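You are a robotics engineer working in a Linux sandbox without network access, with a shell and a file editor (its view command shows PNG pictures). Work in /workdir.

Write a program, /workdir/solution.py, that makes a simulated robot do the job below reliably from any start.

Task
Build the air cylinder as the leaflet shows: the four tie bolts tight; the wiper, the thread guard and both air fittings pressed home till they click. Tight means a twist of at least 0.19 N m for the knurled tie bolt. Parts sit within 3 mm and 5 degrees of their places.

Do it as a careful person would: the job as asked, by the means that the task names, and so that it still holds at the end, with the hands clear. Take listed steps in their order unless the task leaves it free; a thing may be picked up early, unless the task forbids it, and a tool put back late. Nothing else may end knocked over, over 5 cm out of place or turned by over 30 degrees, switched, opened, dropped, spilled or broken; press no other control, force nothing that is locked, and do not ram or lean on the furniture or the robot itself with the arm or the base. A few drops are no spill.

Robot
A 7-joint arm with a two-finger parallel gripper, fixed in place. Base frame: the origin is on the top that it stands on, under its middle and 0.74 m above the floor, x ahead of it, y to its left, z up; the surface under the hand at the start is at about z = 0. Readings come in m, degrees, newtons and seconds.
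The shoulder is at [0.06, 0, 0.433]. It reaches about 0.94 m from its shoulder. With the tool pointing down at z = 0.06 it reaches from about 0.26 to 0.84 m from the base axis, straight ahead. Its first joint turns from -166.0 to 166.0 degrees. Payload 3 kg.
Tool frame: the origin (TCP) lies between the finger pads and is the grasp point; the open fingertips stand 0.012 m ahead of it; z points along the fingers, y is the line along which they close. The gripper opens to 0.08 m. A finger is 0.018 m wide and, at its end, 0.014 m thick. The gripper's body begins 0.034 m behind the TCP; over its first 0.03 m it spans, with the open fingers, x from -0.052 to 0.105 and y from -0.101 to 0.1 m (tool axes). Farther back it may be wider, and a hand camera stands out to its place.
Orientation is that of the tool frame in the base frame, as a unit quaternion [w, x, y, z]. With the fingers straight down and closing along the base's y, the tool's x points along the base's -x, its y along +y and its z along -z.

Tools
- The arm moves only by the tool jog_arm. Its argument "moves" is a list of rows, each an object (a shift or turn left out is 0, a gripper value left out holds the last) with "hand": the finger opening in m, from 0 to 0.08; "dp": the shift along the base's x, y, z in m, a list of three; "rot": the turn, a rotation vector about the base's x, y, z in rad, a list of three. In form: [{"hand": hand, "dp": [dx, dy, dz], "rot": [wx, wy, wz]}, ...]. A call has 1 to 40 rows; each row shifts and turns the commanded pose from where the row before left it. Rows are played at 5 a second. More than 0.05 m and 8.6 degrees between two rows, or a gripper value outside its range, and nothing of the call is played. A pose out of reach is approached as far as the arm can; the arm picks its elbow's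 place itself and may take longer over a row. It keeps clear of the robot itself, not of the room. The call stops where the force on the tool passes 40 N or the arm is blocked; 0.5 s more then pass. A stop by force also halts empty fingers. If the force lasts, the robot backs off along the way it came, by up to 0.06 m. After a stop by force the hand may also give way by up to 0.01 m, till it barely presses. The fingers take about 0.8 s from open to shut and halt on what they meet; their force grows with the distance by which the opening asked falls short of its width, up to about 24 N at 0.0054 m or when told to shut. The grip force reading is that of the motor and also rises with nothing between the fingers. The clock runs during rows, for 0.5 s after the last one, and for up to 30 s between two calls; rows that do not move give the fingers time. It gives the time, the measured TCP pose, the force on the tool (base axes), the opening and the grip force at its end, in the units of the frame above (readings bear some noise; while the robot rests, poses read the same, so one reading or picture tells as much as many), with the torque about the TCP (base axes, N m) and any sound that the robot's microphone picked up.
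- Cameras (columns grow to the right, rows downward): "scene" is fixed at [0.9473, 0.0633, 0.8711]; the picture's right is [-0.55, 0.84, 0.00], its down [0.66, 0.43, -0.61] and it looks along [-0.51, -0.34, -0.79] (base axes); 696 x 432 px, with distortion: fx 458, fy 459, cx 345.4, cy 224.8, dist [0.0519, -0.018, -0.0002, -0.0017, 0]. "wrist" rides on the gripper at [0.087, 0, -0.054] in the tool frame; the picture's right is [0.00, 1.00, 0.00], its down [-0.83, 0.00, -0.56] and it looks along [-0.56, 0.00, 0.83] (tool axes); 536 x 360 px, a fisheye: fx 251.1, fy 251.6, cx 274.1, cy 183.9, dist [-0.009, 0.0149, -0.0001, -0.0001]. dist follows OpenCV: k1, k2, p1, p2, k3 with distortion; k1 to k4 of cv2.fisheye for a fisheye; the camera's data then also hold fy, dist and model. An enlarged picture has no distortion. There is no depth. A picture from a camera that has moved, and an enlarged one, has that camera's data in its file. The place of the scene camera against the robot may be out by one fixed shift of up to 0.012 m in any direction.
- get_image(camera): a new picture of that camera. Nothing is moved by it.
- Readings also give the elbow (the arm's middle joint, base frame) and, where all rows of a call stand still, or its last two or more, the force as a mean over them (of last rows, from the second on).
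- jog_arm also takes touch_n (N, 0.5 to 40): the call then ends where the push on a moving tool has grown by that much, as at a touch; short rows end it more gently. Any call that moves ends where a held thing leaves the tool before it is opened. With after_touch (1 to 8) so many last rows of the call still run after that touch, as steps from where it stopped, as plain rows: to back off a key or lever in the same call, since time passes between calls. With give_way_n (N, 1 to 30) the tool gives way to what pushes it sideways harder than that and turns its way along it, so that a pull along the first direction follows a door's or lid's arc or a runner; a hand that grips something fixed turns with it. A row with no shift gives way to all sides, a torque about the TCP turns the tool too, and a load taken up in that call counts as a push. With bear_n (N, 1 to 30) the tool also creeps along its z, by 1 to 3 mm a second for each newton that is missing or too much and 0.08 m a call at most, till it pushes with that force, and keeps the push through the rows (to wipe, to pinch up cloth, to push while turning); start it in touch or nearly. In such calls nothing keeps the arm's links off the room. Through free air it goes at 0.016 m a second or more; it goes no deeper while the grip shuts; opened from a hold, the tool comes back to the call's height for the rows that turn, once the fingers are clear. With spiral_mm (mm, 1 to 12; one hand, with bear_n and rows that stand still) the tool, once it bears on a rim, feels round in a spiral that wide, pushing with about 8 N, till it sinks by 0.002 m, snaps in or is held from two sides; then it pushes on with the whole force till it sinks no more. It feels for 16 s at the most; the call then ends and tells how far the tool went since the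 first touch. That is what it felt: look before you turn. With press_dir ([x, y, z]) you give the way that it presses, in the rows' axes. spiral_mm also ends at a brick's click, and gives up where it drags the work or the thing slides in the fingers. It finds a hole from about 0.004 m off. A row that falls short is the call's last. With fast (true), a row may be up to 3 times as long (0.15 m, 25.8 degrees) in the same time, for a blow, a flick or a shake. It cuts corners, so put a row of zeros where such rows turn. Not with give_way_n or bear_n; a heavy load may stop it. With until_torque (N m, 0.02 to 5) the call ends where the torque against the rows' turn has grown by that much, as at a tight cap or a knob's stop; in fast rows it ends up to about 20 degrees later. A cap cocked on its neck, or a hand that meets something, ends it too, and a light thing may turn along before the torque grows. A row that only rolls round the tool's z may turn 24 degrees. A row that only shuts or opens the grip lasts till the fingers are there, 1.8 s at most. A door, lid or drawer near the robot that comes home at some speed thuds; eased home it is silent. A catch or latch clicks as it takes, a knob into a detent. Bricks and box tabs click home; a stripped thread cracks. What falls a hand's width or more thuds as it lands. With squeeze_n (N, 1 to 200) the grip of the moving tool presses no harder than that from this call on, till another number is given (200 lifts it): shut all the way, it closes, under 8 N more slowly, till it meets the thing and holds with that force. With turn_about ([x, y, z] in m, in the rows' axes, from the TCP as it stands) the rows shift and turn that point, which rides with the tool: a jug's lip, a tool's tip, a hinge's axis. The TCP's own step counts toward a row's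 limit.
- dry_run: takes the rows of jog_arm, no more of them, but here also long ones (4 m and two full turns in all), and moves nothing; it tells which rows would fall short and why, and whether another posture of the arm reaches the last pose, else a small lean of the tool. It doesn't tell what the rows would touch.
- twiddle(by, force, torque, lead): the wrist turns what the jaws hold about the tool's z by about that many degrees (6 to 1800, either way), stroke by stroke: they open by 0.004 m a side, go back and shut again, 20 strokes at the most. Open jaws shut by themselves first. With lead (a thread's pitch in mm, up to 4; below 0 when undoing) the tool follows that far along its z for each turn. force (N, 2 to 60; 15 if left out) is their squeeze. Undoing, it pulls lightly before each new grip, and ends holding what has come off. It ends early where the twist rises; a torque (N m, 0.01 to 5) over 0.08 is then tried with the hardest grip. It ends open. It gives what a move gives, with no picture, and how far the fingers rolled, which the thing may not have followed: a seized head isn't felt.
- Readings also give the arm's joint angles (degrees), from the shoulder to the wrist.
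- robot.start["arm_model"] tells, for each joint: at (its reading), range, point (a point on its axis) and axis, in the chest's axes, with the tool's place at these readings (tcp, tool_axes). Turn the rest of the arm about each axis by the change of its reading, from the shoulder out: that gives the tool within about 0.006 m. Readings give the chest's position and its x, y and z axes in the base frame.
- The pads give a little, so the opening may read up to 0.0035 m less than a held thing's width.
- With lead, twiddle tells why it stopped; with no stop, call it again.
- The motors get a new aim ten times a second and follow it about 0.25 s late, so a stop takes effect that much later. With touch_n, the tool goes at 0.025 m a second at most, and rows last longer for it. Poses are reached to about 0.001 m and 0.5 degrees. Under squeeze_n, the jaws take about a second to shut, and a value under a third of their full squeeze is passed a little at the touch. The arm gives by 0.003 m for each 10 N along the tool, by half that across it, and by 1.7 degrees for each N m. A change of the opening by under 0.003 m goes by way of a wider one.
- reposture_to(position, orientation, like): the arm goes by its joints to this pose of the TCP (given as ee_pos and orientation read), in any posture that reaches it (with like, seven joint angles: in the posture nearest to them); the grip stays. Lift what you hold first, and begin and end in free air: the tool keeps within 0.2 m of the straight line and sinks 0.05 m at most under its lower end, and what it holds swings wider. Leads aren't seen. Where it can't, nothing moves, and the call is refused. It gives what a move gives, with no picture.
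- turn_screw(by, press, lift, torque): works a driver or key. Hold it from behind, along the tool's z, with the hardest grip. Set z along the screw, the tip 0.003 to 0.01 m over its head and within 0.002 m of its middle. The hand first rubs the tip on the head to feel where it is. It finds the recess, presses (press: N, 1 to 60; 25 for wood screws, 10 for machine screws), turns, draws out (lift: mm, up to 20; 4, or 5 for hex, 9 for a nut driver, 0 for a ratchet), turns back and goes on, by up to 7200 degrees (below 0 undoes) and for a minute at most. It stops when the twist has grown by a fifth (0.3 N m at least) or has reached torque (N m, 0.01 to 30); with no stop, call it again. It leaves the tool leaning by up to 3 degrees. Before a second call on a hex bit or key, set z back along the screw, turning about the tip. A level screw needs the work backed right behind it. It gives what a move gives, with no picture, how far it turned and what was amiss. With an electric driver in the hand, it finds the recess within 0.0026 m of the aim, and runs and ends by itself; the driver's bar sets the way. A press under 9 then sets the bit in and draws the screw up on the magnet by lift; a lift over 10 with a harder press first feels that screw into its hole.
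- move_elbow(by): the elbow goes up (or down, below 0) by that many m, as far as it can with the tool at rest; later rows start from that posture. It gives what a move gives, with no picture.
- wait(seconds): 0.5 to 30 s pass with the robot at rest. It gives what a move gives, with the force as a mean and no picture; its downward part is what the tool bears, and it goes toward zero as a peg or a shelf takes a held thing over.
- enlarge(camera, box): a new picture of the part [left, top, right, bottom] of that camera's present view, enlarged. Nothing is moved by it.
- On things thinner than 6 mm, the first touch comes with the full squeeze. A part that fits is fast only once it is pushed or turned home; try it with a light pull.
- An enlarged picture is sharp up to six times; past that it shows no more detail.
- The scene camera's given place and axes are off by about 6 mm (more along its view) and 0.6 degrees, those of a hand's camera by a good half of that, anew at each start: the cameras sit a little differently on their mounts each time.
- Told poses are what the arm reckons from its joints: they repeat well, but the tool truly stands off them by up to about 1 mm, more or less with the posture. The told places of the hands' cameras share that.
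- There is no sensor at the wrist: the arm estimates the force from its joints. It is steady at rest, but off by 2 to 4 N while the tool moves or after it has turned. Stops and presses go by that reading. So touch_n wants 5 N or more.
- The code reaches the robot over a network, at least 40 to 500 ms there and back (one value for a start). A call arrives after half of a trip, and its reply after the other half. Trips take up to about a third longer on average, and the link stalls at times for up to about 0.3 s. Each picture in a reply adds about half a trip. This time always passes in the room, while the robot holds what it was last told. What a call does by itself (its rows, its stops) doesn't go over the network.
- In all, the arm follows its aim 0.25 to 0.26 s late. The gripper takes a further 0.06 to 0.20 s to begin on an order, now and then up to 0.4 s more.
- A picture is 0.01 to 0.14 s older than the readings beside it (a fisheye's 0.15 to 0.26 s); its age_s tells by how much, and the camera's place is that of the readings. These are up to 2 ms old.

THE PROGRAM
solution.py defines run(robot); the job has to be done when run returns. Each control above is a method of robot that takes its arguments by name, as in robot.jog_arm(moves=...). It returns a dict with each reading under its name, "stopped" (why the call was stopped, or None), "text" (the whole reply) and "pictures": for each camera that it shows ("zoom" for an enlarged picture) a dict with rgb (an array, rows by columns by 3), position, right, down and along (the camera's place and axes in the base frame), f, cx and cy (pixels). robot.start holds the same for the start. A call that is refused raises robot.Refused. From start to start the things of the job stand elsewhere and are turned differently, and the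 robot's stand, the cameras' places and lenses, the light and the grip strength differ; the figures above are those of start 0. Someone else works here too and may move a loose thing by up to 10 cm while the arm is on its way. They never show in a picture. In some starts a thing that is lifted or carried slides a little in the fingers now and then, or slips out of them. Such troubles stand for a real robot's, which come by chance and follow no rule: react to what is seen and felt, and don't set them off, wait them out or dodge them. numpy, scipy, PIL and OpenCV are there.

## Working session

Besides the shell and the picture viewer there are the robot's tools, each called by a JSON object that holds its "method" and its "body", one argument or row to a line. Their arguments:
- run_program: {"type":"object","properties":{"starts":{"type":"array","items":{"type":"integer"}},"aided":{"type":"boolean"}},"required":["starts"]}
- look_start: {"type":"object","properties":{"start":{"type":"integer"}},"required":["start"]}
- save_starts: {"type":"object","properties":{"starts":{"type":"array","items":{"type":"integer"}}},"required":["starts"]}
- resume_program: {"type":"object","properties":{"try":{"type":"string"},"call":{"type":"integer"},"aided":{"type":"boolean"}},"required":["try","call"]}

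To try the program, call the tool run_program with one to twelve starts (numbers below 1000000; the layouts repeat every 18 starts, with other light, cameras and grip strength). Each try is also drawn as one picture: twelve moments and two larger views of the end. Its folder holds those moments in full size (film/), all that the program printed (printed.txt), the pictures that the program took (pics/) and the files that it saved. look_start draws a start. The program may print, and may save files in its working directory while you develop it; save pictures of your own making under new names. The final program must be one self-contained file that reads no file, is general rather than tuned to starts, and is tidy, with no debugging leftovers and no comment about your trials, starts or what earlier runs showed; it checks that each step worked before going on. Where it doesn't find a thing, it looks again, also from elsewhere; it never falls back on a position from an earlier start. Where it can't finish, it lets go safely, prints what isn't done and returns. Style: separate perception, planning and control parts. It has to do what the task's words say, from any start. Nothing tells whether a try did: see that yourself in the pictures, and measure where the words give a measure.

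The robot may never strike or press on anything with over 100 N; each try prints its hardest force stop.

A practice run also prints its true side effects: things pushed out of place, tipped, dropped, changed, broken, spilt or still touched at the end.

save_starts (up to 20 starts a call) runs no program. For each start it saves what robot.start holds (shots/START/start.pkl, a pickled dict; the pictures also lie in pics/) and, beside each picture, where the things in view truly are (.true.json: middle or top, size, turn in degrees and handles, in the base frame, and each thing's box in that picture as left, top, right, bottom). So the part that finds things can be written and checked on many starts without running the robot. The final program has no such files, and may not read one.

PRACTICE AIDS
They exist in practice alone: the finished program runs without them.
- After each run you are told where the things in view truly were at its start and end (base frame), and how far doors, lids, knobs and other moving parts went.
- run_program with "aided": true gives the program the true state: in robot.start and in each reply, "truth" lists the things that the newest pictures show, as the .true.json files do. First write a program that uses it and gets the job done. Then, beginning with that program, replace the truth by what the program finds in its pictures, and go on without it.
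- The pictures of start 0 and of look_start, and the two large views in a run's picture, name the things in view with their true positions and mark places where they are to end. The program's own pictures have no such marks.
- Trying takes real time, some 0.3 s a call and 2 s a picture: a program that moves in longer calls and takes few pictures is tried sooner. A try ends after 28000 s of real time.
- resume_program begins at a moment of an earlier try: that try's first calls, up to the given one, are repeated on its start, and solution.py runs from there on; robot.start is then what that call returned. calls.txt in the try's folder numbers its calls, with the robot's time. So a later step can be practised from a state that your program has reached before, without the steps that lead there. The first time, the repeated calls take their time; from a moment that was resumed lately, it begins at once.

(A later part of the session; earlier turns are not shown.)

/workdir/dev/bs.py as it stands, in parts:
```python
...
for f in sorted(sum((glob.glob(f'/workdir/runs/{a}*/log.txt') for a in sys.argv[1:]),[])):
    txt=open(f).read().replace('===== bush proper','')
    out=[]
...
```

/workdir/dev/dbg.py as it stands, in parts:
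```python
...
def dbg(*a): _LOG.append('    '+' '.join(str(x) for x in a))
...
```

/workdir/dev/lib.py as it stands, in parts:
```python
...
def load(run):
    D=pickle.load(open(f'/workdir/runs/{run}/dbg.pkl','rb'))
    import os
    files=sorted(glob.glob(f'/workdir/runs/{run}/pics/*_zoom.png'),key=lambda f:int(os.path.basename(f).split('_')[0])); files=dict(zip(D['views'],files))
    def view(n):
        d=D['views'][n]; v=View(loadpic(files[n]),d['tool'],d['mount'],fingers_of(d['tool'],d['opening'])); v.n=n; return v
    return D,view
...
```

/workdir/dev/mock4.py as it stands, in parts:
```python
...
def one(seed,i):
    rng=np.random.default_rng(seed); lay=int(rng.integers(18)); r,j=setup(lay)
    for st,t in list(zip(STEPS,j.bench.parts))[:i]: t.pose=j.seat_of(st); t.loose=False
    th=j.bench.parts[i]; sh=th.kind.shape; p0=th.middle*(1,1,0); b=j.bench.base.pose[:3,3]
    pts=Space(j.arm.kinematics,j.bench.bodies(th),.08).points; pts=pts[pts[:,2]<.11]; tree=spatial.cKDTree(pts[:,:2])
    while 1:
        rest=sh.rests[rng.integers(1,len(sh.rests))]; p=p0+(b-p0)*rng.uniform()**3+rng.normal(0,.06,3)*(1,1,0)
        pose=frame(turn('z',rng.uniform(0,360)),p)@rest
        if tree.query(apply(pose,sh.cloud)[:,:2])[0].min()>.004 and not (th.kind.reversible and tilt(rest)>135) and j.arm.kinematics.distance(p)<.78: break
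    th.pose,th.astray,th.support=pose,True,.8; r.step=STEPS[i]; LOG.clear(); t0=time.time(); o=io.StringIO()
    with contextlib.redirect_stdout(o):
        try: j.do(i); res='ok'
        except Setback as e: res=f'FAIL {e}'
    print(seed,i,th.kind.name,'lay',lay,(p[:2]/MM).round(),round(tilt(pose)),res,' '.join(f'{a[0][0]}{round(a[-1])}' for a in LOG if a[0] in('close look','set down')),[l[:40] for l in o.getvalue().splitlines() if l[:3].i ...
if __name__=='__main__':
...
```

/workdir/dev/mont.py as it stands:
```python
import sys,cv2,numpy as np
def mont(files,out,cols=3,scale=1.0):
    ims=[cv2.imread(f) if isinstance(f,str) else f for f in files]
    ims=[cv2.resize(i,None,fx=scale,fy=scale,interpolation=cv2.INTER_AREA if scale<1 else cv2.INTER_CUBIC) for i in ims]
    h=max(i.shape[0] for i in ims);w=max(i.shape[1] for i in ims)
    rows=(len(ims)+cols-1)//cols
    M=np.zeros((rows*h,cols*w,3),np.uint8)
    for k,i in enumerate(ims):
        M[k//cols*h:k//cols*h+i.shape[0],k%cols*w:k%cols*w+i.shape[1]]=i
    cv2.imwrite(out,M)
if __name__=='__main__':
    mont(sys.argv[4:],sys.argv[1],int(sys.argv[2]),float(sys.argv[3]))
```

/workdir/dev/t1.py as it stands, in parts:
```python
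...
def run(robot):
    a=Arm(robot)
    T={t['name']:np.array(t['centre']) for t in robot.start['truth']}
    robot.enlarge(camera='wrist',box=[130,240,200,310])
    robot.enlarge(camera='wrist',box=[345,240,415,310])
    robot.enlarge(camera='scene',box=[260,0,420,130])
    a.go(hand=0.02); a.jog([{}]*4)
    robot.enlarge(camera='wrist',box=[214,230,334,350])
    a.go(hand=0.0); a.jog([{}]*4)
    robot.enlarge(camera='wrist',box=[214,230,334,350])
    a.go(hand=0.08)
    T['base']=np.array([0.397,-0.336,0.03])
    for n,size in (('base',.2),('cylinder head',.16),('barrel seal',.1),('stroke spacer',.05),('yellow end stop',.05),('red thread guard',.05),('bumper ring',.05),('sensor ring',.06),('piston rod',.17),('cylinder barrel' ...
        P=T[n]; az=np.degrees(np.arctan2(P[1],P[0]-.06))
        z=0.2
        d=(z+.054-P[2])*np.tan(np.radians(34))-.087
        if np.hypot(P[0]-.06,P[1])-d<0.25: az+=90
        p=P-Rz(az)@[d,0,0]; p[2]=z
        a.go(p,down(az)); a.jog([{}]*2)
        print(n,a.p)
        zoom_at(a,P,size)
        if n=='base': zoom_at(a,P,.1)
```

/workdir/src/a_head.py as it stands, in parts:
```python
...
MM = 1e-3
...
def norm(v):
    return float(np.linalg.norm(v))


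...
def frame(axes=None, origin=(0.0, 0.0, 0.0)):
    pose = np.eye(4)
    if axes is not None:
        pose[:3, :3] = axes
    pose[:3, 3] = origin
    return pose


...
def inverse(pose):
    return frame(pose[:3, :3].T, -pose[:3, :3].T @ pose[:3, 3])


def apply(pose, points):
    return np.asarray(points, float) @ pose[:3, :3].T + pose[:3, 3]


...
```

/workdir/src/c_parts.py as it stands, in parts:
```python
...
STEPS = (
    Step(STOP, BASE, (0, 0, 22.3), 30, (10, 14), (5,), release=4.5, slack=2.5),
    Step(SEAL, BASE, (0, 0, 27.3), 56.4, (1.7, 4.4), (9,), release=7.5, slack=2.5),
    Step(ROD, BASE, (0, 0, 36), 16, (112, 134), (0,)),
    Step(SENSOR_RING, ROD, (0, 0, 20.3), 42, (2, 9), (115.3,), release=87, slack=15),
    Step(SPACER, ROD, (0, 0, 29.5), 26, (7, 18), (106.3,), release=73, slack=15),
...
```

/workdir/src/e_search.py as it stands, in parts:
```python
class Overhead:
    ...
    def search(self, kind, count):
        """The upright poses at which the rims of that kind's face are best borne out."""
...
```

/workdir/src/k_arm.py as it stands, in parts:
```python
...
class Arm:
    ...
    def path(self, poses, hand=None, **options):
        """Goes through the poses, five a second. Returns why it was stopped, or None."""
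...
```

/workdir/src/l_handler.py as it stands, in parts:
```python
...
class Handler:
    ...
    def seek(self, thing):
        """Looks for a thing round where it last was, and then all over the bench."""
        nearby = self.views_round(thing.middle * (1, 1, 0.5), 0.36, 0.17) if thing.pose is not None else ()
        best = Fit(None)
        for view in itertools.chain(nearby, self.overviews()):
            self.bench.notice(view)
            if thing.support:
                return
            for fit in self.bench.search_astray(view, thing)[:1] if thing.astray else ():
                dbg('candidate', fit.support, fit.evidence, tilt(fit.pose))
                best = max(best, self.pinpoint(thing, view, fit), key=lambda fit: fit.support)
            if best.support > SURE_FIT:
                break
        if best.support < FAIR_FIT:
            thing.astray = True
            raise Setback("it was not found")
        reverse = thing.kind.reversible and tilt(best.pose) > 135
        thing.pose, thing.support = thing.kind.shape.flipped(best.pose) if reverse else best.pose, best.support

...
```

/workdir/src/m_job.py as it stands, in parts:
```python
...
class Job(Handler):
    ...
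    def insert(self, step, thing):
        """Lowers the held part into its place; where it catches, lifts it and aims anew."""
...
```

View /workdir/pics/a.png

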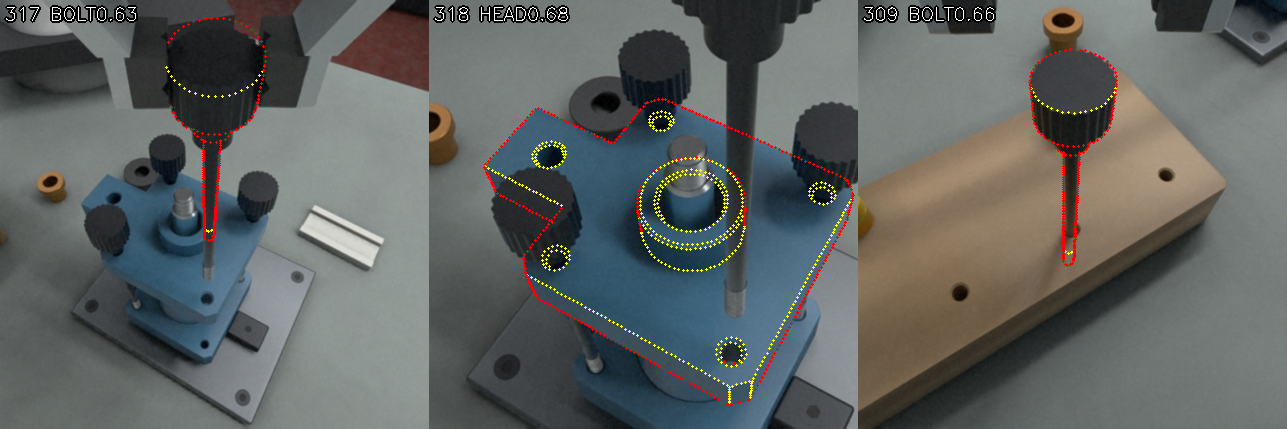

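```bash
cd /workdir; cat src/d_view.py src/e_search.py
```

```text
# ======================================================================================
# Perception
# ======================================================================================

def slopes_of(rgb):
    even = 4.6 * (rgb + 5.0) ** 0.8
    return [cv2.Sobel(even, -1, *order, scale=1 / 8) for order in ((1, 0), (0, 1))]


def contrast_across(gx, gy, nx, ny):
    across, along = gx * nx + gy * ny, gx * ny - gy * nx
    return np.sqrt(np.maximum((across * across - 3 * along * along).sum(-1), 0))


def edge_weight(contrast):
    """Near 1 for a clear edge, near 0 for grain."""
    return contrast ** 2 / (contrast ** 2 + 6.0 ** 2)


class View:
    """An undistorted picture, the poses of tool and camera, and what is known to block the sight."""

    def __init__(self, picture, tool, mount, blockers=()):
        self.rgb = cv2.GaussianBlur(np.asarray(picture["rgb"], np.float32), (0, 0), 0.8)
        self.size = np.array(self.rgb.shape[1::-1])
        self.focal, self.centre = picture["f"], np.array([picture["cx"], picture["cy"]])
        self.tool, self.pose, self.blockers = tool, tool @ mount, list(blockers)
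        self.slopes = slopes_of(self.rgb)

    @property
    def eye(self):
        return self.pose[:3, 3]

    def project(self, points):
        local = (np.asarray(points) - self.eye) @ self.pose[:3, :3]
        return self.focal * local[..., :2] / np.maximum(local[..., 2:], 1e-4) + self.centre

    def on_level(self, pixel, z):
        ray = self.pose[:3, :3] @ np.r_[(np.asarray(pixel) - self.centre) / self.focal, 1.0]
        return self.eye + ray * (z - self.eye[2]) / min(ray[2], -1e-3)

    def pixel_size(self, point):
        return max(float((point - self.eye) @ self.pose[:3, 2]), 0.02) / self.focal

    def covers(self, pixels, margin=3):
        return np.all((pixels > margin) & (pixels < self.size - 1 - margin), axis=-1)

    def sees(self, points, blockers=()):
        seen = self.covers(self.project(points))
        for shape, pose in [*self.blockers, *blockers]:
            back = inverse(pose)
            seen[seen] = ~shape.hides(apply(back, self.eye), apply(back, points[seen]))
        return seen

    @staticmethod
    def sample(image, pixels):
        return cv2.remap(image, np.float32(pixels), None, cv2.INTER_LINEAR, borderMode=cv2.BORDER_REPLICATE)

    def colours(self, points):
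        return self.sample(self.rgb, self.project(points)[None])[0]

    def contrast(self, pixels, normals):
        """How strong an edge runs at pixels (n, m, 2) across the normals (n, 2)."""
        slopes = (self.sample(slope, pixels) for slope in self.slopes)
        return contrast_across(*slopes, *np.float32(normals.T[:, :, None, None])) * self.covers(pixels, 1)


class Trace:
    """The edges of a shape as one view should show them, and their match with that view."""

    def __init__(self, view, shape, pose, blockers=(), count=60):
        spacing = max(2 * np.pi * min(shape.reach, 0.025) / count, 2 * view.pixel_size(pose[:3, 3]))
        points, tangents, outline = shape.visible_edges(apply(inverse(pose), view.eye), spacing)
        seen = view.sees(apply(pose, points), blockers)
        self.view, self.share = view, float(seen.mean())
        self.points, self.tangents = points[seen], tangents[seen]
        self.weights = np.where(outline[seen], 1.0, 0.4)

    def lay_out(self, pose):
        """The edge points in the room and in the picture, and the edges' normals there."""
        points = apply(pose, self.points)
        pixels = self.view.project(points)
        along = unit(self.view.project(apply(pose, self.points + 1e-4 * self.tangents)) - pixels)
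        return points, pixels, np.c_[-along[:, 1], along[:, 0]]

    def match(self, pose, window):
        """For each edge point: where it is, how its picture moves across the edge when it is
        shifted, how far off (px) the nearest edge in the picture lies, and how good that is."""
        points, pixels, normals = self.lay_out(pose)
        offsets = np.arange(-np.ceil(2.5 * window) - 1, np.ceil(2.5 * window) + 2)
        contrast = self.view.contrast(pixels[:, None] + normals[:, None] * offsets[:, None], normals)
        left, mid, right = contrast[:, :-2], contrast[:, 1:-1], contrast[:, 2:]
        peak = (mid > left) & (mid >= right)
        where = offsets[1:-1] + peak * 0.5 * (right - left) / np.maximum(2 * mid - left - right, 1e-6)
        nearness = peak * np.exp(-0.5 * (where / window) ** 2)
        best = np.arange(len(points)), np.argmax(nearness * mid / (mid + 20.0), axis=1)
        moved = self.view.project(points[:, None] + 1e-5 * np.eye(3)) - pixels[:, None]
        slope = np.einsum("nij,nj->ni", moved, normals) / 1e-5
        return points, slope, where[best], nearness[best] * edge_weight(mid[best])

    def scores(self, pose, shifts):
        """The share of the edges that the picture bears out, for each shift of the pose."""
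        points, _, normals = self.lay_out(pose)
        contrast = self.view.contrast(self.view.project(points[:, None] + shifts), normals)
        return self.weights @ edge_weight(contrast) / self.weights.sum()


@dataclass
class Fit:
    pose: np.ndarray
    support: float = 0.0  # the share of its edges in sight that the pictures bear out
    share: float = 0.0  # the share of its edges that nothing hides
    evidence: float = 0.0  # grows with the number of edges that are borne out


def refine(views, shape, pose, freedom, blockers=(), pivot=(0, 0, 0), windows=(3, 2, 1.5, 1, 1), prior=None):
    """Draws the shape's edges onto those of the views. freedom is a 6 x n matrix whose columns
    are the shifts and turns (about pivot) by which the pose may plausibly differ from prior."""
    traces = [Trace(view, shape, pose, blockers, 100) for view in views]
    traces = [trace for trace in traces if len(trace.points) >= 8]
    if not traces:
        return Fit(pose)
    prior = pose if prior is None else prior
    change = np.r_[apply(pose, pivot) - apply(prior, pivot), to_rotvec(pose[:3, :3] @ prior[:3, :3].T)]
    amounts = np.linalg.lstsq(freedom, change, rcond=None)[0]
    for window in np.repeat(windows, 2):
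        matrix, vector = np.eye(len(amounts)), -amounts
        for trace in traces:
            points, slope, offset, quality = trace.match(pose, window)
            jacobian = np.c_[slope, np.cross(points - apply(pose, pivot), slope)] @ freedom
            weighted = jacobian.T * (quality * trace.weights * 0.5)
            matrix, vector = matrix + weighted @ jacobian, vector + weighted @ offset
        step = np.linalg.solve(matrix, vector)
        amounts, pose = amounts + step, nudged(pose, freedom @ step, pivot)
    borne = sum(trace.match(pose, 1.3)[3] @ trace.weights for trace in traces)
    total = sum(trace.weights.sum() for trace in traces)
    return Fit(pose, borne / total, max(trace.share for trace in traces), borne - 0.35 * total)


def freedom_of(shift=(0, 0, 0), angle=(0, 0, 0), axes=np.eye(3)):
    """The freedom to shift (m) along and to turn (degrees) about the given axes."""
    spread = np.r_[shift, np.radians(angle)]
    return (np.kron(np.eye(2), axes) * spread)[:, spread > 0]


def slide(view, shape, pose, reach, axes=np.eye(3)[:2], blockers=()):
    """The shift of the pose, by up to reach along one or two axes, that fits the view best."""
    trace = Trace(view, shape, pose, blockers, 40)
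    if len(trace.points) < 8:
        return Fit(pose)
    count = int(min(np.ceil(reach / (1.5 * view.pixel_size(apply(pose, shape.middle)))), 900 ** (1 / len(axes))))
    steps = np.linspace(-reach, reach, 2 * count + 1)
    shifts = np.array(list(itertools.product(steps, repeat=len(axes)))) @ axes
    scores = trace.scores(pose, shifts)
    return Fit(shifted(pose, shifts[np.argmax(scores)]), float(scores.max()), trace.share)


class Overhead:
    """A view redrawn as if its camera looked straight down, as maps of its edges by direction."""

    DIRECTIONS = 12
    BORDER = 200

    def __init__(self, view, ignored=()):
        centre = view.on_level(view.size / 2, 0.0)
        self.eye, self.cell = view.eye, max(view.pixel_size(centre), 0.8 * MM)
        corners = np.array([view.on_level(view.size * corner, 0.0) for corner in np.ndindex(2, 2)])
        corners = np.clip(corners, centre - 350 * self.cell, centre + 350 * self.cell)
        x, y = np.meshgrid(*(np.arange(corners[:, i].min(), corners[:, i].max(), self.cell) for i in (0, 1)))
        self.grid = np.dstack([x, y, 0 * x])
        pixels = view.project(self.grid)
        slopes, covered = slopes_of(view.sample(view.rgb, pixels)), np.uint8(view.covers(pixels))
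        for shape, pose in ignored:
            outline = cv2.convexHull(np.int32(self.cells_of(apply(pose, shape.cloud))))
            cv2.polylines(cv2.fillConvexPoly(covered, outline, 0), [outline], True, 0, 5)
        self.maps = []
        for angle in np.arange(self.DIRECTIONS) * np.pi / self.DIRECTIONS:
            weight = edge_weight(contrast_across(*slopes, float(np.cos(angle)), float(np.sin(angle))) / 2)
            self.maps.append(np.pad(np.uint16(255 * cv2.GaussianBlur(weight, (0, 0), 0.7) * covered), self.BORDER))

    def cells_of(self, points):
        """The columns and rows at which points appear."""
        rays = points - self.eye
        return ((self.eye + rays * self.eye[2] / np.maximum(-rays[:, 2:], 0.01) - self.grid[0, 0]) / self.cell)[:, :2]

    def match(self, patterns, count):
        """Slides patterns of edges over the maps. Each has a yaw, the rows and columns where it holds, and its
        points' offsets and tangents. Returns the points on the table and the yaws of the best matches."""
        best, best_yaw = np.zeros(self.grid.shape[:2], np.uint16), np.zeros(self.grid.shape[:2])
        for yaw, tile, offsets, tangents in patterns:
            score = np.zeros_like(best[tile])
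            corners = np.clip(np.round(offsets).astype(int), -self.BORDER, self.BORDER) + self.BORDER
            directions = np.round((np.arctan2(tangents[:, 1], tangents[:, 0]) / np.pi + 0.5) * self.DIRECTIONS).astype(int)
            for (x, y), direction in zip(corners + (tile[1].start, tile[0].start), directions % self.DIRECTIONS):
                score += self.maps[direction][y:y + score.shape[0], x:x + score.shape[1]]
            best_yaw[tile][score > best[tile]] = yaw
            best[tile] = np.maximum(best[tile], score)
        for _ in range(count):
            row, col = np.unravel_index(np.argmax(best), best.shape)
            yield self.grid[row, col], best_yaw[row, col]
            cv2.circle(best, (int(col), int(row)), 10, 0, -1)

    def search(self, kind, count):
        """The upright poses at which the rims of that kind's face are best borne out."""
        rims, whole = kind.shape.rims(kind.face[1] * MM), (slice(0, None), slice(0, None))
        nearer = 1 - (kind.level + kind.face[1] * MM) / self.eye[2]
        patterns = ((yaw, whole, rims[:, :3] @ turn("z", yaw)[:2].T * MM / nearer / self.cell, rims[:, 3:] @ turn("z", yaw).T)
                    for yaw in np.arange(0, max(kind.symmetry, 1), min(4.0, 0.2 / kind.shape.radius)))
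        return [at_height(frame(turn("z", yaw), self.eye + (point - self.eye) * nearer), kind.level)
                for point, yaw in self.match(patterns, count)]

    def search_resting(self, kind, rest, count):
        """The poses, like rest but for place and heading, at which that kind's edges are best borne out."""
        shape, height = kind.shape, apply(rest, kind.shape.middle)[2]
        turns = int(np.ceil(shape.reach / 0.003)) + 2 if kind.symmetry or 20 < tilt(rest) < 160 else 0
        sectors = np.linspace(0, 360, 8 * turns, endpoint=False).reshape(8, -1) if turns else np.zeros((1, 1))

        def pose_at(point, yaw):
            return frame(turn("z", yaw), (point + (self.eye - point) * height / self.eye[2]) * (1, 1, 0)) @ rest

        def patterns():
            rows, cols = (np.array_split(np.arange(size), size // 130 + 1) for size in self.grid.shape[:2])
            for row, col, yaws in itertools.product(rows, cols, sectors):
                tile, centre = (slice(row[0], row[-1] + 1), slice(col[0], col[-1] + 1)), (int(row.mean()), int(col.mean()))
                eye = apply(inverse(pose_at(self.grid[centre], yaws.mean())), self.eye)
                points, tangents, outline = shape.visible_edges(eye, shape.reach / 10)
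                ranks = np.cumsum(1 + 2 * outline)
                chosen = np.searchsorted(ranks, np.linspace(1, ranks[-1], 71))
                for yaw in yaws:
                    pose = pose_at(self.grid[centre], yaw)
                    a, b = (self.cells_of(apply(pose, (points + step * tangents)[chosen])) for step in (0, 1e-4))
                    yield yaw, tile, a - centre[::-1], b - a

        return [pose_at(point, yaw) for point, yaw in self.match(patterns(), count)]


def tool_of(reply):
    return frame(Rotation.from_quat(np.roll(reply["orientation"], -1)).as_matrix(), reply["ee_pos"])


def camera_of(picture):
    axes = np.array([picture["right"], picture["down"], picture["along"]]).T
    return frame(Rotation.from_matrix(axes).as_matrix(), picture["position"])


def fingers_of(tool, opening):
    return [(FINGER, tool @ frame(turn("z", side)) @ frame(None, (0, opening / 2, 0))) for side in (0, 180)]


class Camera:
    """The wrist camera and its place on the tool."""

    def __init__(self, robot):
        picture = robot.start["pictures"]["wrist"]
        self.robot, self.focal = robot, picture["f"]
        self.centre, self.size = np.array([picture["cx"], picture["cy"]]), np.array(picture["rgb"].shape[1::-1])
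        self.told_mount = inverse(tool_of(robot.start)) @ camera_of(picture)
        self.mount = self.told_mount

    def take(self, tool, opening, point, radius):
        """An enlarged view of all that lies within radius of point."""
        x, y, z = local = apply(inverse(tool @ self.mount), point)
        middle = self.centre + self.focal * np.arctan2(np.hypot(x, y), z) * unit((x, y))
        half = int(np.clip(self.focal * np.arctan(radius / norm(local)), 40, self.size.min() / 2 - 1))
        left, top = np.clip(np.round(middle) - half, 0, self.size - 2 * half - 1).astype(int).tolist()
        picture = self.robot.enlarge(camera="wrist", box=[left, top, left + 2 * half, top + 2 * half])["pictures"]["zoom"]
        tool = frame(camera_of(picture)[:3, :3] @ self.told_mount[:3, :3].T, tool[:3, 3])
        return View(picture, tool, self.mount, fingers_of(tool, opening))

    def calibrate(self, sightings):
        """Corrects the mount from (view, pose of the base) pairs. Returns the base's true pose
        and how far the sightings then disagree."""
        top = (0, 0, BASE.shape.height)

        def base_of(x):
            return frame(turn("z", x[8]), (x[6], x[7], 0.0))

        def misses(x):
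            rows = []
            for view, pose in sightings:
                seen, base = view.tool @ nudged(self.told_mount, x[:6]) @ inverse(view.pose) @ pose, base_of(x)
                rows += [(apply(seen, top) - apply(base, top)) / MM,
                         np.degrees(to_rotvec(seen[:3, :3] @ base[:3, :3].T)) * (1.5, 1.5, 3)]
            return np.concatenate([*rows, x[:3] / MM / 30, np.degrees(x[3:6]) / 5])

        first = sightings[0][1]
        result = optimize.least_squares(misses, [*np.zeros(6), *first[:2, 3], heading(first)], loss="soft_l1", f_scale=0.5)
        self.mount = nudged(self.told_mount, result.x[:6])
        return base_of(result.x), float(np.std(result.fun)) * MM
```

```bash
cd /workdir; cat src/f_bench.py; cat dev/show.py dev/lib.py | head -70
```

```text
HUES = {"red": (-15, 10), "orange": (10, 23), "bronze": (23, 34), "yellow": (34, 65), "green": (100, 170),
        "blue": (190, 230), "wood": (12, 45)}
SHADES = {"black": (0, 0.8), "grey": (0.6, 9), "white": (1.15, 9)}
CLEAR_FIT, SURE_FIT, FAIR_FIT = 0.6, 0.52, 0.45


@dataclass(eq=False)
class Thing:
    kind: Kind
    pose: np.ndarray = None
    support: float = 0.0  # how well it was seen there; 0 when it has since been missed
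    loose: bool = True
    astray: bool = False  # whether it may lie otherwise than it was laid out
    run: float = 0.0  # how far (mm) a bolt has been turned down its thread

    @property
    def body(self):
        return self.kind.shape, self.pose

    @property
    def middle(self):
        return apply(self.pose, self.kind.shape.middle)


class Bench:
    """What is known of the things on the bench, and how views add to it."""

    def __init__(self):
        self.base, self.fixture, self.leaflet, self.wall = (Thing(kind, loose=False) for kind in (BASE, FIXTURE, LEAFLET, WALL))
        self.parts = [Thing(step.kind) for step in STEPS]
        self.things = [Thing(STAND, np.eye(4), loose=False), self.base, self.fixture, self.leaflet, self.wall,
                       Thing(BLOCK), *self.parts, Thing(SEAL_REST)]
        self.table_colour = np.ones(3)

    def thing(self, kind):
        return next(thing for thing in self.things if thing.kind is kind)

    def bodies(self, *without):
        return [thing.body for thing in self.things if thing.pose is not None and thing not in without]

    def floor(self, *without):
        """The height above which no loose thing is met, wherever it may have been put."""
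        tops = [thing.kind.level + thing.kind.shape.height for thing in self.things if thing.loose and thing not in without]
        return max(tops) + 0.025

    def settle(self):
        """Things that have gone astray and are not yet found are taken to have fallen straight down."""
        for thing in self.parts:
            if thing.astray and not thing.support and thing.pose is not None:
                thing.pose = raised(thing.pose, -apply(thing.pose, thing.kind.shape.cloud)[:, 2].min())

    def set_base(self, pose):
        self.base.pose = self.fixture.pose = pose
        self.set_leaflet(pose @ frame(turn("y", LEAFLET_LEAN), (-0.2, 0, 0)))

    def set_leaflet(self, pose):
        """The leaflet stands before a wall, so the arm stays on this side of it."""
        self.leaflet.pose = pose
        behind = apply(inverse(self.base.pose), pose[:3, 3])[0] - 0.21
        self.wall.pose = self.base.pose @ frame(None, (behind, 0, 0))

    def is_like(self, kind, colours):
        """Which of the colours, as the camera saw them, go with that kind."""
        hue, saturation, value = cv2.cvtColor(np.float32([colours / self.table_colour]), cv2.COLOR_RGB2HSV)[0].T
        if kind.colour in HUES:
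            low, high = HUES[kind.colour]
            return (saturation > 0.22) & ((hue - low) % 360 <= high - low)
        low, high = SHADES[kind.colour]
        return (saturation * np.minimum(value, 1) < 0.2) & (low <= value) & (value <= high)

    def has_colour(self, view, kind, pose):
        around = np.linspace(0, 2 * np.pi, 24, endpoint=False)
        radius, height = kind.face
        points = np.c_[radius * np.cos(around), radius * np.sin(around), height + 0 * around] * MM
        return self.is_like(kind, np.median(view.colours(apply(pose, points)), axis=0, keepdims=True))[0]

    def fit(self, view, thing, pose, reach=0.0):
        """The thing's pose near the given one, standing on the same level."""
        kind, others = thing.kind, self.bodies(thing)
        if reach:
            pose = slide(view, kind.shape, pose, reach, blockers=others).pose
        lean = 0.15 if kind is BOLT else 0
        freedom = freedom_of((0.004, 0.004, 0.0004), (lean, lean, 2 if kind.symmetry or thing.astray else 0))
        return refine([view], kind.shape, pose, freedom, others, (0, 0, kind.face[1] * MM), (3, 2, 1.5, 1))

    def find_base(self, view):
        self.table_colour = np.median(view.rgb[::4, ::4].reshape(-1, 3), axis=0)
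        fits = [fit_base(view, pose) for pose in Overhead(view).search(BASE, 3)]
        fits = [fit for fit in fits if fit.support * fit.share > CLEAR_FIT]
        fits = [fit for fit in fits if slide(view, FIXTURE.shape, fit.pose, 0.003, blockers=[(BASE.shape, fit.pose)]).support > FAIR_FIT]
        if not fits:
            return False
        best = max(fits, key=lambda fit: fit.support * fit.share)
        self.set_base(frame(turn("z", heading(best.pose)), (*best.pose[:2, 3], 0.0)))
        return True

    def find_leaflet(self, view):
        guess = self.leaflet.pose
        poses = [nudged(guess, (*guess[:3, 1] * aside, 0, 0, np.radians(yaw))) for aside in (-0.09, 0.09) for yaw in range(-10, 11)]
        best = max((slide(view, LEAFLET.shape, pose, 0.09) for pose in poses), key=lambda fit: fit.support)
        best = refine([view], LEAFLET.shape, best.pose, freedom_of((0.01, 0.01, 0.003), (1, 1, 2)), windows=(6, 4, 3, 2, 1))
        if best.support > FAIR_FIT:
            self.set_leaflet(best.pose)
        return best.support > FAIR_FIT

    def notice(self, view, content=CLEAR_FIT):
        """Checks the loose things that a wide view should show, and searches it for those that are
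        not known as well as content."""
        loose = [thing for thing in self.things if thing.loose]
        for thing in loose:
            if thing.support and view.covers(view.project(thing.middle), 20):
                fit = self.fit(view, thing, thing.pose, 0.004)
                if fit.share > 0.7 and fit.support < 0.38:
                    thing.support = 0.0
        upright = [thing for thing in loose if not thing.astray]
        wanted = dict.fromkeys(thing.kind for thing in upright if thing.support < content)
        overhead = Overhead(view) if wanted else None
        for kind in wanted:
            alike = [thing for thing in upright if thing.kind is kind]
            for pose in overhead.search(kind, 4 + 2 * len(alike)):
                if self.has_colour(view, kind, pose):
                    self.consider(view, alike, pose)

    def consider(self, view, alike, pose):
        """Takes the pose for one of several like things, if it is better founded than what is known."""
        def is_there(other):
            return other.pose is not None and norm(other.pose[:3, 3] - pose[:3, 3]) < 0.02

        thing = min(alike, key=lambda other: (not is_there(other), other.support))
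        fit = self.fit(view, thing, pose)
        support = fit.support * min(fit.share / 0.75, 1.0)
        rivals = [other.support if other.loose else 1.0 for other in (self.base, *self.parts) if is_there(other)]
        if support > max(thing.support, FAIR_FIT, *rivals):
            thing.pose, thing.support = at_height(fit.pose, pose[2, 3]), support

    def search_astray(self, view, thing):
        """Fits of a thing that may lie any way up, on other things too, or be back in its holder; the best first."""
        kind, fits = thing.kind, []
        known = [other for other in (self.leaflet, *self.parts) if other is not thing and (other.support or not other.loose)]
        overhead = Overhead(view, [other.body for other in known])
        rests = [rest for rest in kind.shape.rests if not (kind.reversible and tilt(rest) > 135)]
        for rest, level in itertools.product(rests, (0.004, 0.038)):
            for pose in overhead.search_resting(kind, raised(rest, level), 6):
                middle = apply(pose, kind.shape.middle)
                rise = self.ground_level(middle) - level
                pose = shifted(pose, (view.eye - middle) * rise / (view.eye - middle)[2])
                if abs(rise) < 0.012 and self.is_like(kind, view.colours(apply(pose, kind.shape.cloud))).mean() > 0.12:
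                    fits.append(self.fit(view, thing, pose, 0.002))
        if kind.level:
            fits += [self.fit(view, thing, pose) for pose in overhead.search(kind, 4) if self.has_colour(view, kind, pose)]
        return sorted((fit for fit in fits if fit.support > 0.4 and fit.share > 0.4), key=lambda fit: -fit.evidence)

    def ground_level(self, point):
        """The height of the surface that a thing would lie on there."""
        for thing in (self.thing(BLOCK), self.base, self.fixture):
            shape = thing.kind.shape
            if thing.pose is not None and shape.solids[0].area.contains(*apply(inverse(thing.pose), point)[:2] / MM):
                return shape.solids[0].top * MM
        return 0.0


def triangulate(views, shape, pose, others):
    """The pose in all six freedoms, from two views, of a shape that the first one shows at pose."""
    sight = unit(apply(pose, shape.middle) - views[0].eye)
    axis = unit(np.cross(sight, pose[:3, 2]))
    poses = [nudged(pose, np.r_[0, 0, 0, axis * np.radians(angle)], shape.middle) for angle in range(-20, 21, 4)]
    guess = max((slide(views[1], shape, pose, 0.02, sight[None], others) for pose in poses), key=lambda fit: fit.support)
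    freedom = freedom_of((0.004, 0.004, 0.004), (4, 4, 4))

    def best_of(*starts):
        fits = (refine(views, shape, start, freedom, others, shape.middle, (6, 4, 3, 2, 1.5, 1)) for start in starts)
        return max(fits, key=lambda fit: fit.evidence)

    pose = best_of(pose, guess.pose).pose
    return best_of(pose, shape.flipped(pose))


def fit_base(view, pose):
    freedom = freedom_of((0.01, 0.01, 0.01), (1, 1, 2))
    return refine([view], BASE.shape, pose, freedom, pivot=(0, 0, BASE.shape.height), windows=(5, 4, 3, 2, 1.5, 1, 1))


def fit_held(view, shape, hold, others, swivel):
    """The pose of a held shape that was at hold in the tool's frame, and may since have slid
    between the pads and turned between them by up to swivel."""
    pose, axes = view.tool @ hold, view.tool[:3, :3]
    pivot, freedom = apply(inverse(hold), PAD_MIDDLE), freedom_of((0.002, 0.0005, 0.002), (0.7, 3, 1), axes)

    def fit_at(angle, reach):
        guess = nudged(pose, np.r_[0, 0, 0, np.radians(angle) * axes[:, 1]], pivot)
        guess = slide(view, shape, guess, reach, axes.T[[0, 2]], others).pose
        return refine([view], shape, guess, freedom, others, pivot, (8, 5, 3, 2, 1.5, 1))

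    best = fit_at(0, 0.003)
    for angle in sorted(range(-swivel, swivel + 1, 6), key=abs):
        best = max(best, fit_at(angle, 0.006 if angle else 0.009), key=lambda fit: fit.support)
        if best.support > CLEAR_FIT:
            break
    return best


def fit_thread(view, pose):
    """A held bolt's lean toward the camera hardly shows in its outline, so it is read from where
    the dark shank gives way to the bright thread. Returns the corrected pose, or None."""
    across, knob = view.tool[:3, 1], apply(inverse(pose) @ view.tool, PAD_MIDDLE) * UP
    facing, (radius, height) = heading(inverse(pose) @ view.tool), BOLT_THREAD
    arc = np.array([turn("z", facing + aside) @ (radius, 0, height) for aside in range(-40, 41, 10)]) * MM
    poses = [nudged(pose, np.r_[0, 0, 0, angle * across], knob) for angle in np.radians(np.arange(-15, 20, 0.05))]
    red = view.sample(view.rgb, view.project([apply(leant, arc) for leant in poses]))[..., 0].mean(1)
    rise = 12 * ndimage.gaussian_filter1d(np.log(red + 10), 4, order=1)
    steps = np.flatnonzero((rise > 0.14) & (rise == ndimage.maximum_filter1d(rise, 41)))
    return poses[steps[0]] if len(steps) else None


import sys; sys.path.insert(0,'/workdir/dev')
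from lib import *
# show.py cols scale run:n,n,n run:n ...   (n- = no overlay)
ims=[]
for a in sys.argv[3:]:
    run,ns=a.split(':'); D,view=load(run)
    for t in ns.split(','):
        n=min(k for k in D['views'] if k>=int(t.rstrip('-'))); best={}
        for m,name,pose,sup,sh in D['fits']:
            if m==n and name and sup>=best.get(name,(0,))[0]: best[name]=(sup,pose)
        items=[] if t.endswith('-') else [(globals()[k].shape,p) for k,(s,p) in best.items()]
        ims.append(label(overlay(view(n),items,float(sys.argv[2])),f"{n} "+' '.join(f'{k[:5]}{s:.2f}' for k,(s,p) in best.items())))
mont(ims,'/workdir/pics/a.png',int(sys.argv[1]),1)
import sys,glob,pickle,json,time
sys.path.insert(0,'/workdir/dev')
from mont import mont
import base as B
for f in sorted(glob.glob('/workdir/src/*.py')): exec(compile(open(f).read(),f,'exec'))
np.set_printoptions(suppress=True,linewidth=200,precision=4)
def told(p):
    U,_,V=np.linalg.svd(np.array([p['right'],p['down'],p['along']],float).T)
    return frame(U@V,p['position'])
def overlay(view,items,scale=2,flip=True):
    im=(255*(np.clip(view.rgb[...,::-1],0,255)/255.)**.75).astype(np.uint8)
    im=cv2.resize(im,None,fx=scale,fy=scale,interpolation=cv2.INTER_CUBIC)
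    for it in items:
        shape,pose=it[:2]
        t=Trace(view,shape,pose,it[2] if len(it)>2 else (),100)
        if not len(t.points): continue
        _,px,_=t.lay_out(pose)
        for (u,v),w in zip((px+.5)*scale-.5,t.weights):
            cv2.circle(im,(int(round(u)),int(round(v))),1,(0,0,255) if w>.5 else (0,255,255),-1)
    return np.ascontiguousarray(im[::-1,::-1]) if flip else im
def loadpic(path):
    p=json.load(open(path[:-4]+'.json')); p['rgb']=cv2.imread(path)[...,::-1]; return p
def tune(mk,P,obs,freedom,steps=(.4,.2,.1),keys=None,rounds=1,pivot=(0,0,0)):
    """obs: list of [view,pose]; coordinate scan of the dims"""
    def score(S):
        tot=w=0
        for v,p in obs:
            t=Trace(v,S,p,(),150)
            if len(t.points)<5: continue
            tot+=t.match(p,1.0)[3]@t.weights; w+=t.weights.sum()
        return tot/w
    P=dict(P)
    for st in steps:
        for k in (keys or P):
            c=[P[k]+st*i for i in range(-3,4)]; sc=[]
            for x in c:
                try: sc.append(score(mk({**P,k:x})))
                except Exception as e: sc.append(0)
            P[k]=round(c[int(np.argmax(sc))],2)
        S=mk(P)
        for o in obs: o[1]=refine([o[0]],S,o[1],freedom,pivot=pivot).pose
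        print(st,round(score(S),3),P,flush=True)
    return P
def load(run):
    D=pickle.load(open(f'/workdir/runs/{run}/dbg.pkl','rb'))
    import os
    files=sorted(glob.glob(f'/workdir/runs/{run}/pics/*_zoom.png'),key=lambda f:int(os.path.basename(f).split('_')[0])); files=dict(zip(D['views'],files))
    def view(n):
        d=D['views'][n]; v=View(loadpic(files[n]),d['tool'],d['mount'],fingers_of(d['tool'],d['opening'])); v.n=n; return v
    return D,view
def label(im,t): cv2.putText(im,str(t),(4,20),0,.6,(0,0,0),4); cv2.putText(im,str(t),(4,20),0,.6,(255,255,255),1); return im
KINDS={'barrel seal':SEAL,'yellow end stop':STOP,'cylinder barrel':BARREL,'piston rod':ROD,'sensor ring':SENSOR_RING,'stroke spacer':SPACER,'bumper ring':BUMPER,'cylinder head':HEAD,'bronze rod bush':BUSH,'knurled tie bolt':BOLT,'rod wiper':WIPER,'red thread guard':GUARD,'green air fitting':GREEN_FITTING,'yellow air fitting':YELLOW_FITTING}
def truth_of(D):
    T={}
    for n,l in D['truth'].items():
        for t in (l['things'] if isinstance(l,dict) else l): T[(t['name'],tuple(t['centre']))]=t
    return list(T.values())
```

```bash
cd /workdir; cat > dev/tr.py <<'E'
import pickle,sys
# tr.py run name from to   (only changes)
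D=pickle.load(open(f'/workdir/runs/{sys.argv[1]}/dbg.pkl','rb')); last=set(); out=[]
for n,T in D['truth'].items():
    if int(sys.argv[3])<=n<=int(sys.argv[4]):
        now={(*[round(c*1000) for c in t['centre']],f"t{t['tilt']}")+((f"y{t.get('turn')}",) if 'head' in t['name'] else ()) for t in T if sys.argv[2] in t['name']}
        out+=[f"{n}:"+','.join(map(str,v)) for v in now-last]
        if now: last=now
print(sys.argv[1],' '.join(out))
E
python3 dev/tr.py 022_start156 bolt 316 326; python3 dev/tr.py 022_start156 head 238 326;  python3 dev/tr.py 022_start156 barrel 238 326; python3 dev/tr.py 022_start146 head 205 250; python3 dev/sum2.py 020_start135 11; python3 dev/sum2.py 022_start154 11; grep -n -B8 -A4 "CAUGHT" runs/020_start135/log.txt | grep -v -e enlarge | cut -c1-170; python3 -c "
import pickle
D=pickle.load(open('/workdir/runs/022_start156/dbg.pkl','rb'));print([t for t in D['truth'][320] if 'head' in t['name'] or 'bolt' in t['name']][:3])"
```

```text
022_start156 316:419,71,103,t0 316:467,23,103,t0 316:467,119,103,t0 316:513,72,234,t2 318:514,72,234,t2 319:513,71,227,t1 320:515,71,103,t0
022_start156 238:454,58,135,t0,yNone
022_start156 238:466,71,29,t0 238:467,71,77,t0
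022_start146 205:281,260,217,t2,yNone 206:281,261,135,t0,yNone 207:281,262,135,t0,yNone 226:280,262,135,t0,yNone 247:281,262,135,t0,yNone
11 [25] look273:0.56/p0 hold281:0.72/1 d3 CAUGHT hold287:0.71/-0 d1 seat292:0.55/0.3
11 [25] look308:0.67/p0 hold316:0.61/-1 d2 CAUGHT hold322:0.64/-2 d-0 seat327:0.50/0.7
362-    hold 0.7249494071625229 [-0.1   1.05  1.94] 1.0506719488346505
364-    mate 0.6597359193841065 0.7058823529411765 [-0.46  0.14 -0.4 ] 0.9233583808718322
365-283 jog_arm n=2 dp=[-2.8, 1.7, -2.5] -> t=537.6 p=[462.2, -263.0, 304.2] F=[1.7, 0.0, -1.6] w=23.8 g=42.2
366-284 jog_arm touch_n=7 n=18 dp=[0.0, 0.0, -131.3] -> t=545.2 p=[462.6, -262.9, 180.1] F=[-0.2, -0.8, -0.4] w=23.5 g=41.6 STOPPED<stopped in row 15: the force on the to
367-    down [ 0.59 -0.54  3.48]
368-285 jog_arm touch_n=13 n=10 dp=[0.0, 0.0, -8.0] -> t=547.5 p=[462.6, -262.5, 180.1] F=[-0.5, -0.5, 0.8] w=23.5 g=42.7 STOPPED<stopped in row 7: the force on the tool 
369-    down [ 0.59 -0.14  3.48]
370:    CAUGHT
371-286 jog_arm n=17 dp=[0.0, 0.0, 127.8] -> t=551.7 p=[462.3, -262.0, 308.1] F=[0.4, -0.2, -1.8] w=23.5 g=41.6
373-    hold 0.7054438490416017 [-2.42 -1.19 -1.04] -0.3127370852509162
[{'name': 'cylinder head', 'centre': [0.454, 0.058, 0.135], 'size': [0.124, 0.088, 0.041], 'yaw': -135.0, 'tilt': 0, 'foot_top_z': [0.115, 0.156]}, {'name': 'knurled tie bolt', 'centre': [0.467, 0.023, 0.103], 'size': [0.025, 0.025, 0.145], 'yaw': -106.0, 'tilt': 0, 'foot_top_z': [0.031, 0.175]}, {'name': 'knurled tie bolt', 'centre': [0.515, 0.071, 0.103], 'size': [0.025, 0.025, 0.145], 'yaw': -79.0, 'tilt': 0, 'foot_top_z': [0.031, 0.175]}]
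```

```bash
cd /workdir; sed -i "s/t.get('turn')/t.get('yaw')/" dev/tr.py; python3 dev/tr.py 022_start146 head 205 250;  python3 dev/tr.py 020_start135 head 225 292; python3 dev/tr.py 022_start146 "cylinder barrel" 170 250; grep -e calibrated -e mate -e seated runs/022_start146/log.txt | sed 's/\(\.[0-9][0-9]\)[0-9]\+/\1/g' | sed -n '1p;14,22p'; python3 - <<'E'
import pickle,glob
for f in sorted(glob.glob('/workdir/runs/02[02]*/dbg.pkl')):
    D=pickle.load(open(f,'rb')); S=D.get('snap',{}); out=[]
    ns=[pickle.loads(S[i])['n'] if 0 else None for i in ()]
    import re
    txt=open(f.replace('dbg.pkl','log.txt')).read()
    for i in (8,9,10,11,12):
        m=re.search(r'===== [a-z ]+ %d\n(\d+)'%i,txt)
        if not m: continue
        n=int(m[1]); ys=[t['yaw'] for k,T in D['truth'].items() if k<=n for t in T if 'head' in t['name']]
        out.append(int((ys[-1]+22)%45-22))
    print(f.split('/')[-2][-3:],out,end='; ')
E
```

```text
022_start146 205:281,260,217,t2,y-89.0 206:281,261,135,t0,y-89.0 207:281,262,135,t0,y-89.0 226:280,262,135,t0,y-89.0 246:280,262,135,t0,y-91.0 247:281,262,135,t0,y-92.0
020_start135 225:413,-230,135,t0,y180.0 243:413,-230,135,t0,y-179.0 264:412,-230,135,t0,y-179.0 285:412,-230,135,t0,y-180.0
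022_start146 170:431,179,45,t0 174:431,179,53,t0 175:431,178,259,t0 176:279,279,259,t0 177:279,279,243,t0 180:280,280,239,t0 181:280,280,77,t0 247:281,280,77,t0
    calibrated 6 0.21 [279.23 279.27   0.  ] 179.85
    mate 0.85 0.51 [ 0.61  0.35 -0.18] -0.08
    seated 0.34 0.78 [ 0.91  0.03 -2.55] 29.05 0.0
    seated 0.68 0.81 [-0.2  -0.27  0.84] 32.43 0.0
    mate 0.0 0.0 [0. 0. 0.] 0.0
    seated 0.61 0.74 [0.13 0.28 0.62] 115.41 1.03
    mate 0.79 0.95 [-0.23 -0.25  0.21] 0.07
    seated 0.54 0.45 [-0.45 -0.78  0.45] 30.94 0.0
    mate 0.74 0.91 [-0.6  -0.57  0.14] -0.33
    seated 0.27 0.56 [0.48 1.2  3.53] 34.03 0.0
128 [0, 0, 0, 0, 0]; 129 [0, 0, 0, 0, 0]; 130 [0, -1, -1, -1, 0]; 131 [0, 0, 0, 0, 0]; 132 [-1, -1, 0, 0, 0]; 133 [0, 0, 0, 0, 0]; 134 [1, 1, 0, 0, 0]; 135 [0, 0, 1, 1, 0]; 138 [-1, -1, 1, 0, 0]; 141 [0, 0, 0, 0, 0]; 142 []; 143 [0, 0, 1, 0, 0]; 144 [0]; 145 []; 146 [1, 1]; 147 [0]; 148 [0]; 149 [0, 0, 0, 0, 0]; 150 [0, 0, 0, 0, 0]; 151 [0]; 153 [0]; 154 [0, 0, 0, 0]; 156 [0, 0, 0, 0]; 157 [0]; 
```

```bash
cd /workdir; cat src/i_grasp.py | sed -n 1,75p; cat > dev/h1.py <<'E'
import sys; sys.path.insert(0,'/workdir/dev')
from lib import *
# collects the first hold view of every ordinary grip
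cases=[]
for f in sorted(glob.glob('/workdir/runs/0[12][0-9]_*/log.txt')):
    run=f.split('/')[-2]
    if run<'012': continue
    D=pickle.load(open(f.replace('log.txt','dbg.pkl'),'rb'))
    if 'truth' not in D: continue
    txt=open(f).read().replace('===== bush proper','')
    for part in txt.split('=====')[1:]:
        L=part.split('\n'); i=int(L[0].split()[-1]); st=STEPS[i]; n=0; look=None; tcp=None; odd=False
        for l in L[1:]:
            if l[:1].isdigit():
                n=int(l.split()[0])
                if 'hand=0.0' in l and look: tcp=np.array(eval(re.search(r' p=(\[.*?\])',l)[1]))*MM
                continue
            if 'close look' in l: look=n
            if 'DROP' in l or 'candidate' in l: odd=True
            if l.strip().startswith('hold') and look and tcp is not None and n in D['truth'] and not odd:
                name=[k for k,v in globals().items() if isinstance(v,Kind) and v.shape is st.kind.shape]
                P=[p for m,k,p,s,_ in D['fits'] if m==look and k in name][-1]
                hold=inverse(frame(D['views'][look]['tool'][:3,:3],tcp))@P
                hold[1,3]-=apply(hold,np.r_[st.centre,np.mean(st.grip)]*MM)[1]
                tool=D['views'][n]['tool']; mid=apply(tool@hold,st.kind.shape.middle)
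                T=min(D['truth'][n],key=lambda t:norm(t['centre']-mid))
                T0=min(D['truth'][look],key=lambda t:norm(t['centre']-apply(P,st.kind.shape.middle)))
                cases.append(dict(run=run,i=i,n=n,hold=hold,true=T,d=(T['centre']-mid)@tool[:3,:3]/MM)); look=None
pickle.dump(cases,open('/workdir/dev/holds.pkl','wb'))
for i in range(17):
    C=[c for c in cases if c['i']==i]; d=np.array([c['d'] for c in C]); m=np.median(d,0)
    print(i,len(C),m.round(1),(1.48*np.median(abs(d-m),0)).round(1),' '.join(f"{c['run'][-3:]}:{','.join(str(int(round(x))) for x in c['d']-m)}t{c['true']['tilt']}" for c in C if norm(c['d']-m)>(2 if i not in(8,9,10,11) else 3) or abs(c['d']-m)[2]>1.5))
E
python3 dev/h1.py
```

```text
PAD = np.array([(x, 0, z) for x in np.linspace(-9, 9, 19) for z in np.linspace(-5.5, 12, 18)]) * MM
PITCHES = (0, 10, -10, 18, -20, 25, 29, -30, 32, -38, -43, -48, -56)


def grasp_pose(step, pose, yaw, pitch):
    """The tool's pose, for about that yaw and pitch, with the pads' contact centred on the part's axis."""
    shape, (tips, top) = step.kind.shape, np.array(step.grip) * MM
    ground = apply(pose, shape.cloud)[:, 2].min() + 1.2 * MM
    pose = nudged(pose, (0, 0, 0, 0, 0, np.radians(step.skew)), shape.middle)
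    if tilt(pose) > 135:
        pose, tips, top = shape.flipped(pose), shape.height - top + 1.5 * MM, shape.height - tips + 1.5 * MM
    axes, axis = tool_pose((0, 0, 0), yaw, pitch)[:3, :3], pose[:3, 2]
    axes = aligning(axes[:, 1], unit(axes[:, 1] - axis * (axis @ axes[:, 1]))) @ axes
    pad = PAD @ axes.T @ pose[:3, :3]
    contact = pad[pad[:, 2] <= pad[:, 2].min() + top - tips].mean(0) + step.overhang * MM * axes[:, 2] @ pose[:3, :3]
    tool = frame(axes, apply(pose, (*(np.array(step.centre) * MM - contact[:2]), tips - pad[:, 2].min())))
    return raised(tool, max(ground - apply(tool, PAD)[:, 2].min(), 0.0))


def is_lying(pose):
    return 30 < tilt(pose) < 150


def grips_for(step, pose):
    """The ways to grip a part at pose: the proper one, and then makeshifts that are good enough
    to turn it over or to move it to where there is more room."""
    shape, makeshift = step.kind.shape, partial(replace, step, pitches=(90, -90), overhang=0.0)
    height = shape.height / MM
    if step.kind is HEAD:
        by_lug = [makeshift(width=32, grip=(9, 25), centre=PORT)] if abs(pose[2, 1]) < 0.2 else []
        by_spigot = makeshift(width=49.6, grip=(1.5, 7), pitches=(180,))
        return [step, *by_lug] if tilt(pose) < 150 else [*by_lug, by_spigot]
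    if not is_lying(pose):
        return [step]
    if height > 60:
        radii = np.arange(0, 40, 0.1)
        width = 2 * radii[shape.contains(np.c_[radii, 0 * radii, height / 2 + 0 * radii])].max()
        return [step, *(makeshift(width=width, grip=(tips, tips + 18)) for tips in (90, 62, 34) if tips < step.grip[0] - 20)]
    return [step, *(makeshift(skew=skew, width=height, grip=(height / 2 - 10, height / 2 + 10)) for skew in (90, 70, 110)),
            *(makeshift(skew=skew) for skew in (22, -22))]


def pitch_of(hold):
    """The pitch at which the hand holds the part upright."""
    return float(np.degrees(np.arctan2(-hold[0, 2], -hold[2, 2])))


def opening_for(step):
    return min(step.width * MM + 0.014, 0.08)


def lift_for(kind):
    """How far a part has to go straight up to come free of where it is laid out."""
    return 0.008 + (BLOCK.shape.height - kind.level if kind.sunk else 0.0)


def best_stances(space, poses, joints):
    """The stances for those (pose, cost) options that are in reach and clear, the best first."""
    stances = []
    for pose, cost in poses:
        gap = space.hand_gap(pose)
        stance = space.stance(pose) if gap > 0.3 * MM else None
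        if stance:
            stance.strain += cost + max(16 - gap / MM, 0) ** 2
            stances.append(stance)
    return sorted(stances, key=lambda stance: stance.strain + effort(joints, stance.joints) / 2)


def grasps(space, step, pose, joints, pitches=PITCHES):
    """Stances that grip a part at pose; those with which it is best put in come first."""
    if is_lying(pose):
        along = np.degrees(np.arctan2(pose[1, 2], pose[0, 2])) + step.skew
        yaws = [(along, 0), (along + 180, 0)]
    elif step.kind.symmetry:
        yaws = [(heading(pose) + yaw, abs(wrap(2 * yaw + 180))) for yaw in range(0, 360, 180 if any(step.centre) else 15)]
0 45 [0.  0.1 0.3] [0.6 0.4 0.4] 
1 45 [-0.3  0.2  0.5] [0.4 0.5 0.4] t75:-3,0,0t0 t91:-6,-1,0t0 132:5,1,-1t0 147:2,1,0t1 148:-2,0,0t1
2 36 [0.1 0.1 0.1] [0.4 0.5 0.6] 
3 42 [-0.2 -0.   0.3] [0.5 0.4 0.6] 144:0,1,3t0
4 42 [-0.5 -0.   0.8] [0.5 0.4 0.4] t95:-1,0,3t0
5 43 [-0.3 -0.1  0.6] [0.5 0.4 0.3] 103:-1,1,2t0
6 38 [-0.4 -0.1  0.5] [0.4 0.3 0.4] 110:-5,1,5t1
7 32 [-0.2  0.   0.5] [0.4 0.4 0.5] 
8 37 [ 0.5 -0.1 -0. ] [1.1 0.4 0.5] 105:-3,1,0t1
9 34 [-0.2 -0.  -0.1] [1.6 0.5 0.5] 100:-1,0,2t1 103:0,0,2t1 108:3,0,0t2 118:0,1,2t1
10 35 [ 0.8 -0.4 -0.3] [0.7 0.7 0.5] t92:0,1,4t1
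11 33 [ 0.7  0.  -0.2] [2.3 0.6 0.4] 105:-3,1,0t1 t96:-3,1,0t1 t98:4,0,1t0
12 19 [-0.2 -0.   0.6] [0.4 0.4 0.3] 
13 17 [-1.  -0.2  1.4] [0.6 0.4 0.5] 138:-1,0,4t1
14 17 [ 0.1 -0.2  0.2] [0.8 0.4 0.6] 112:-1,1,3t0
15 18 [-43.9   0.   42.7] [0.4 0.6 0.3] 
16 17 [-0.2 -0.2  0.6] [0.6 0.4 0.2] 
```

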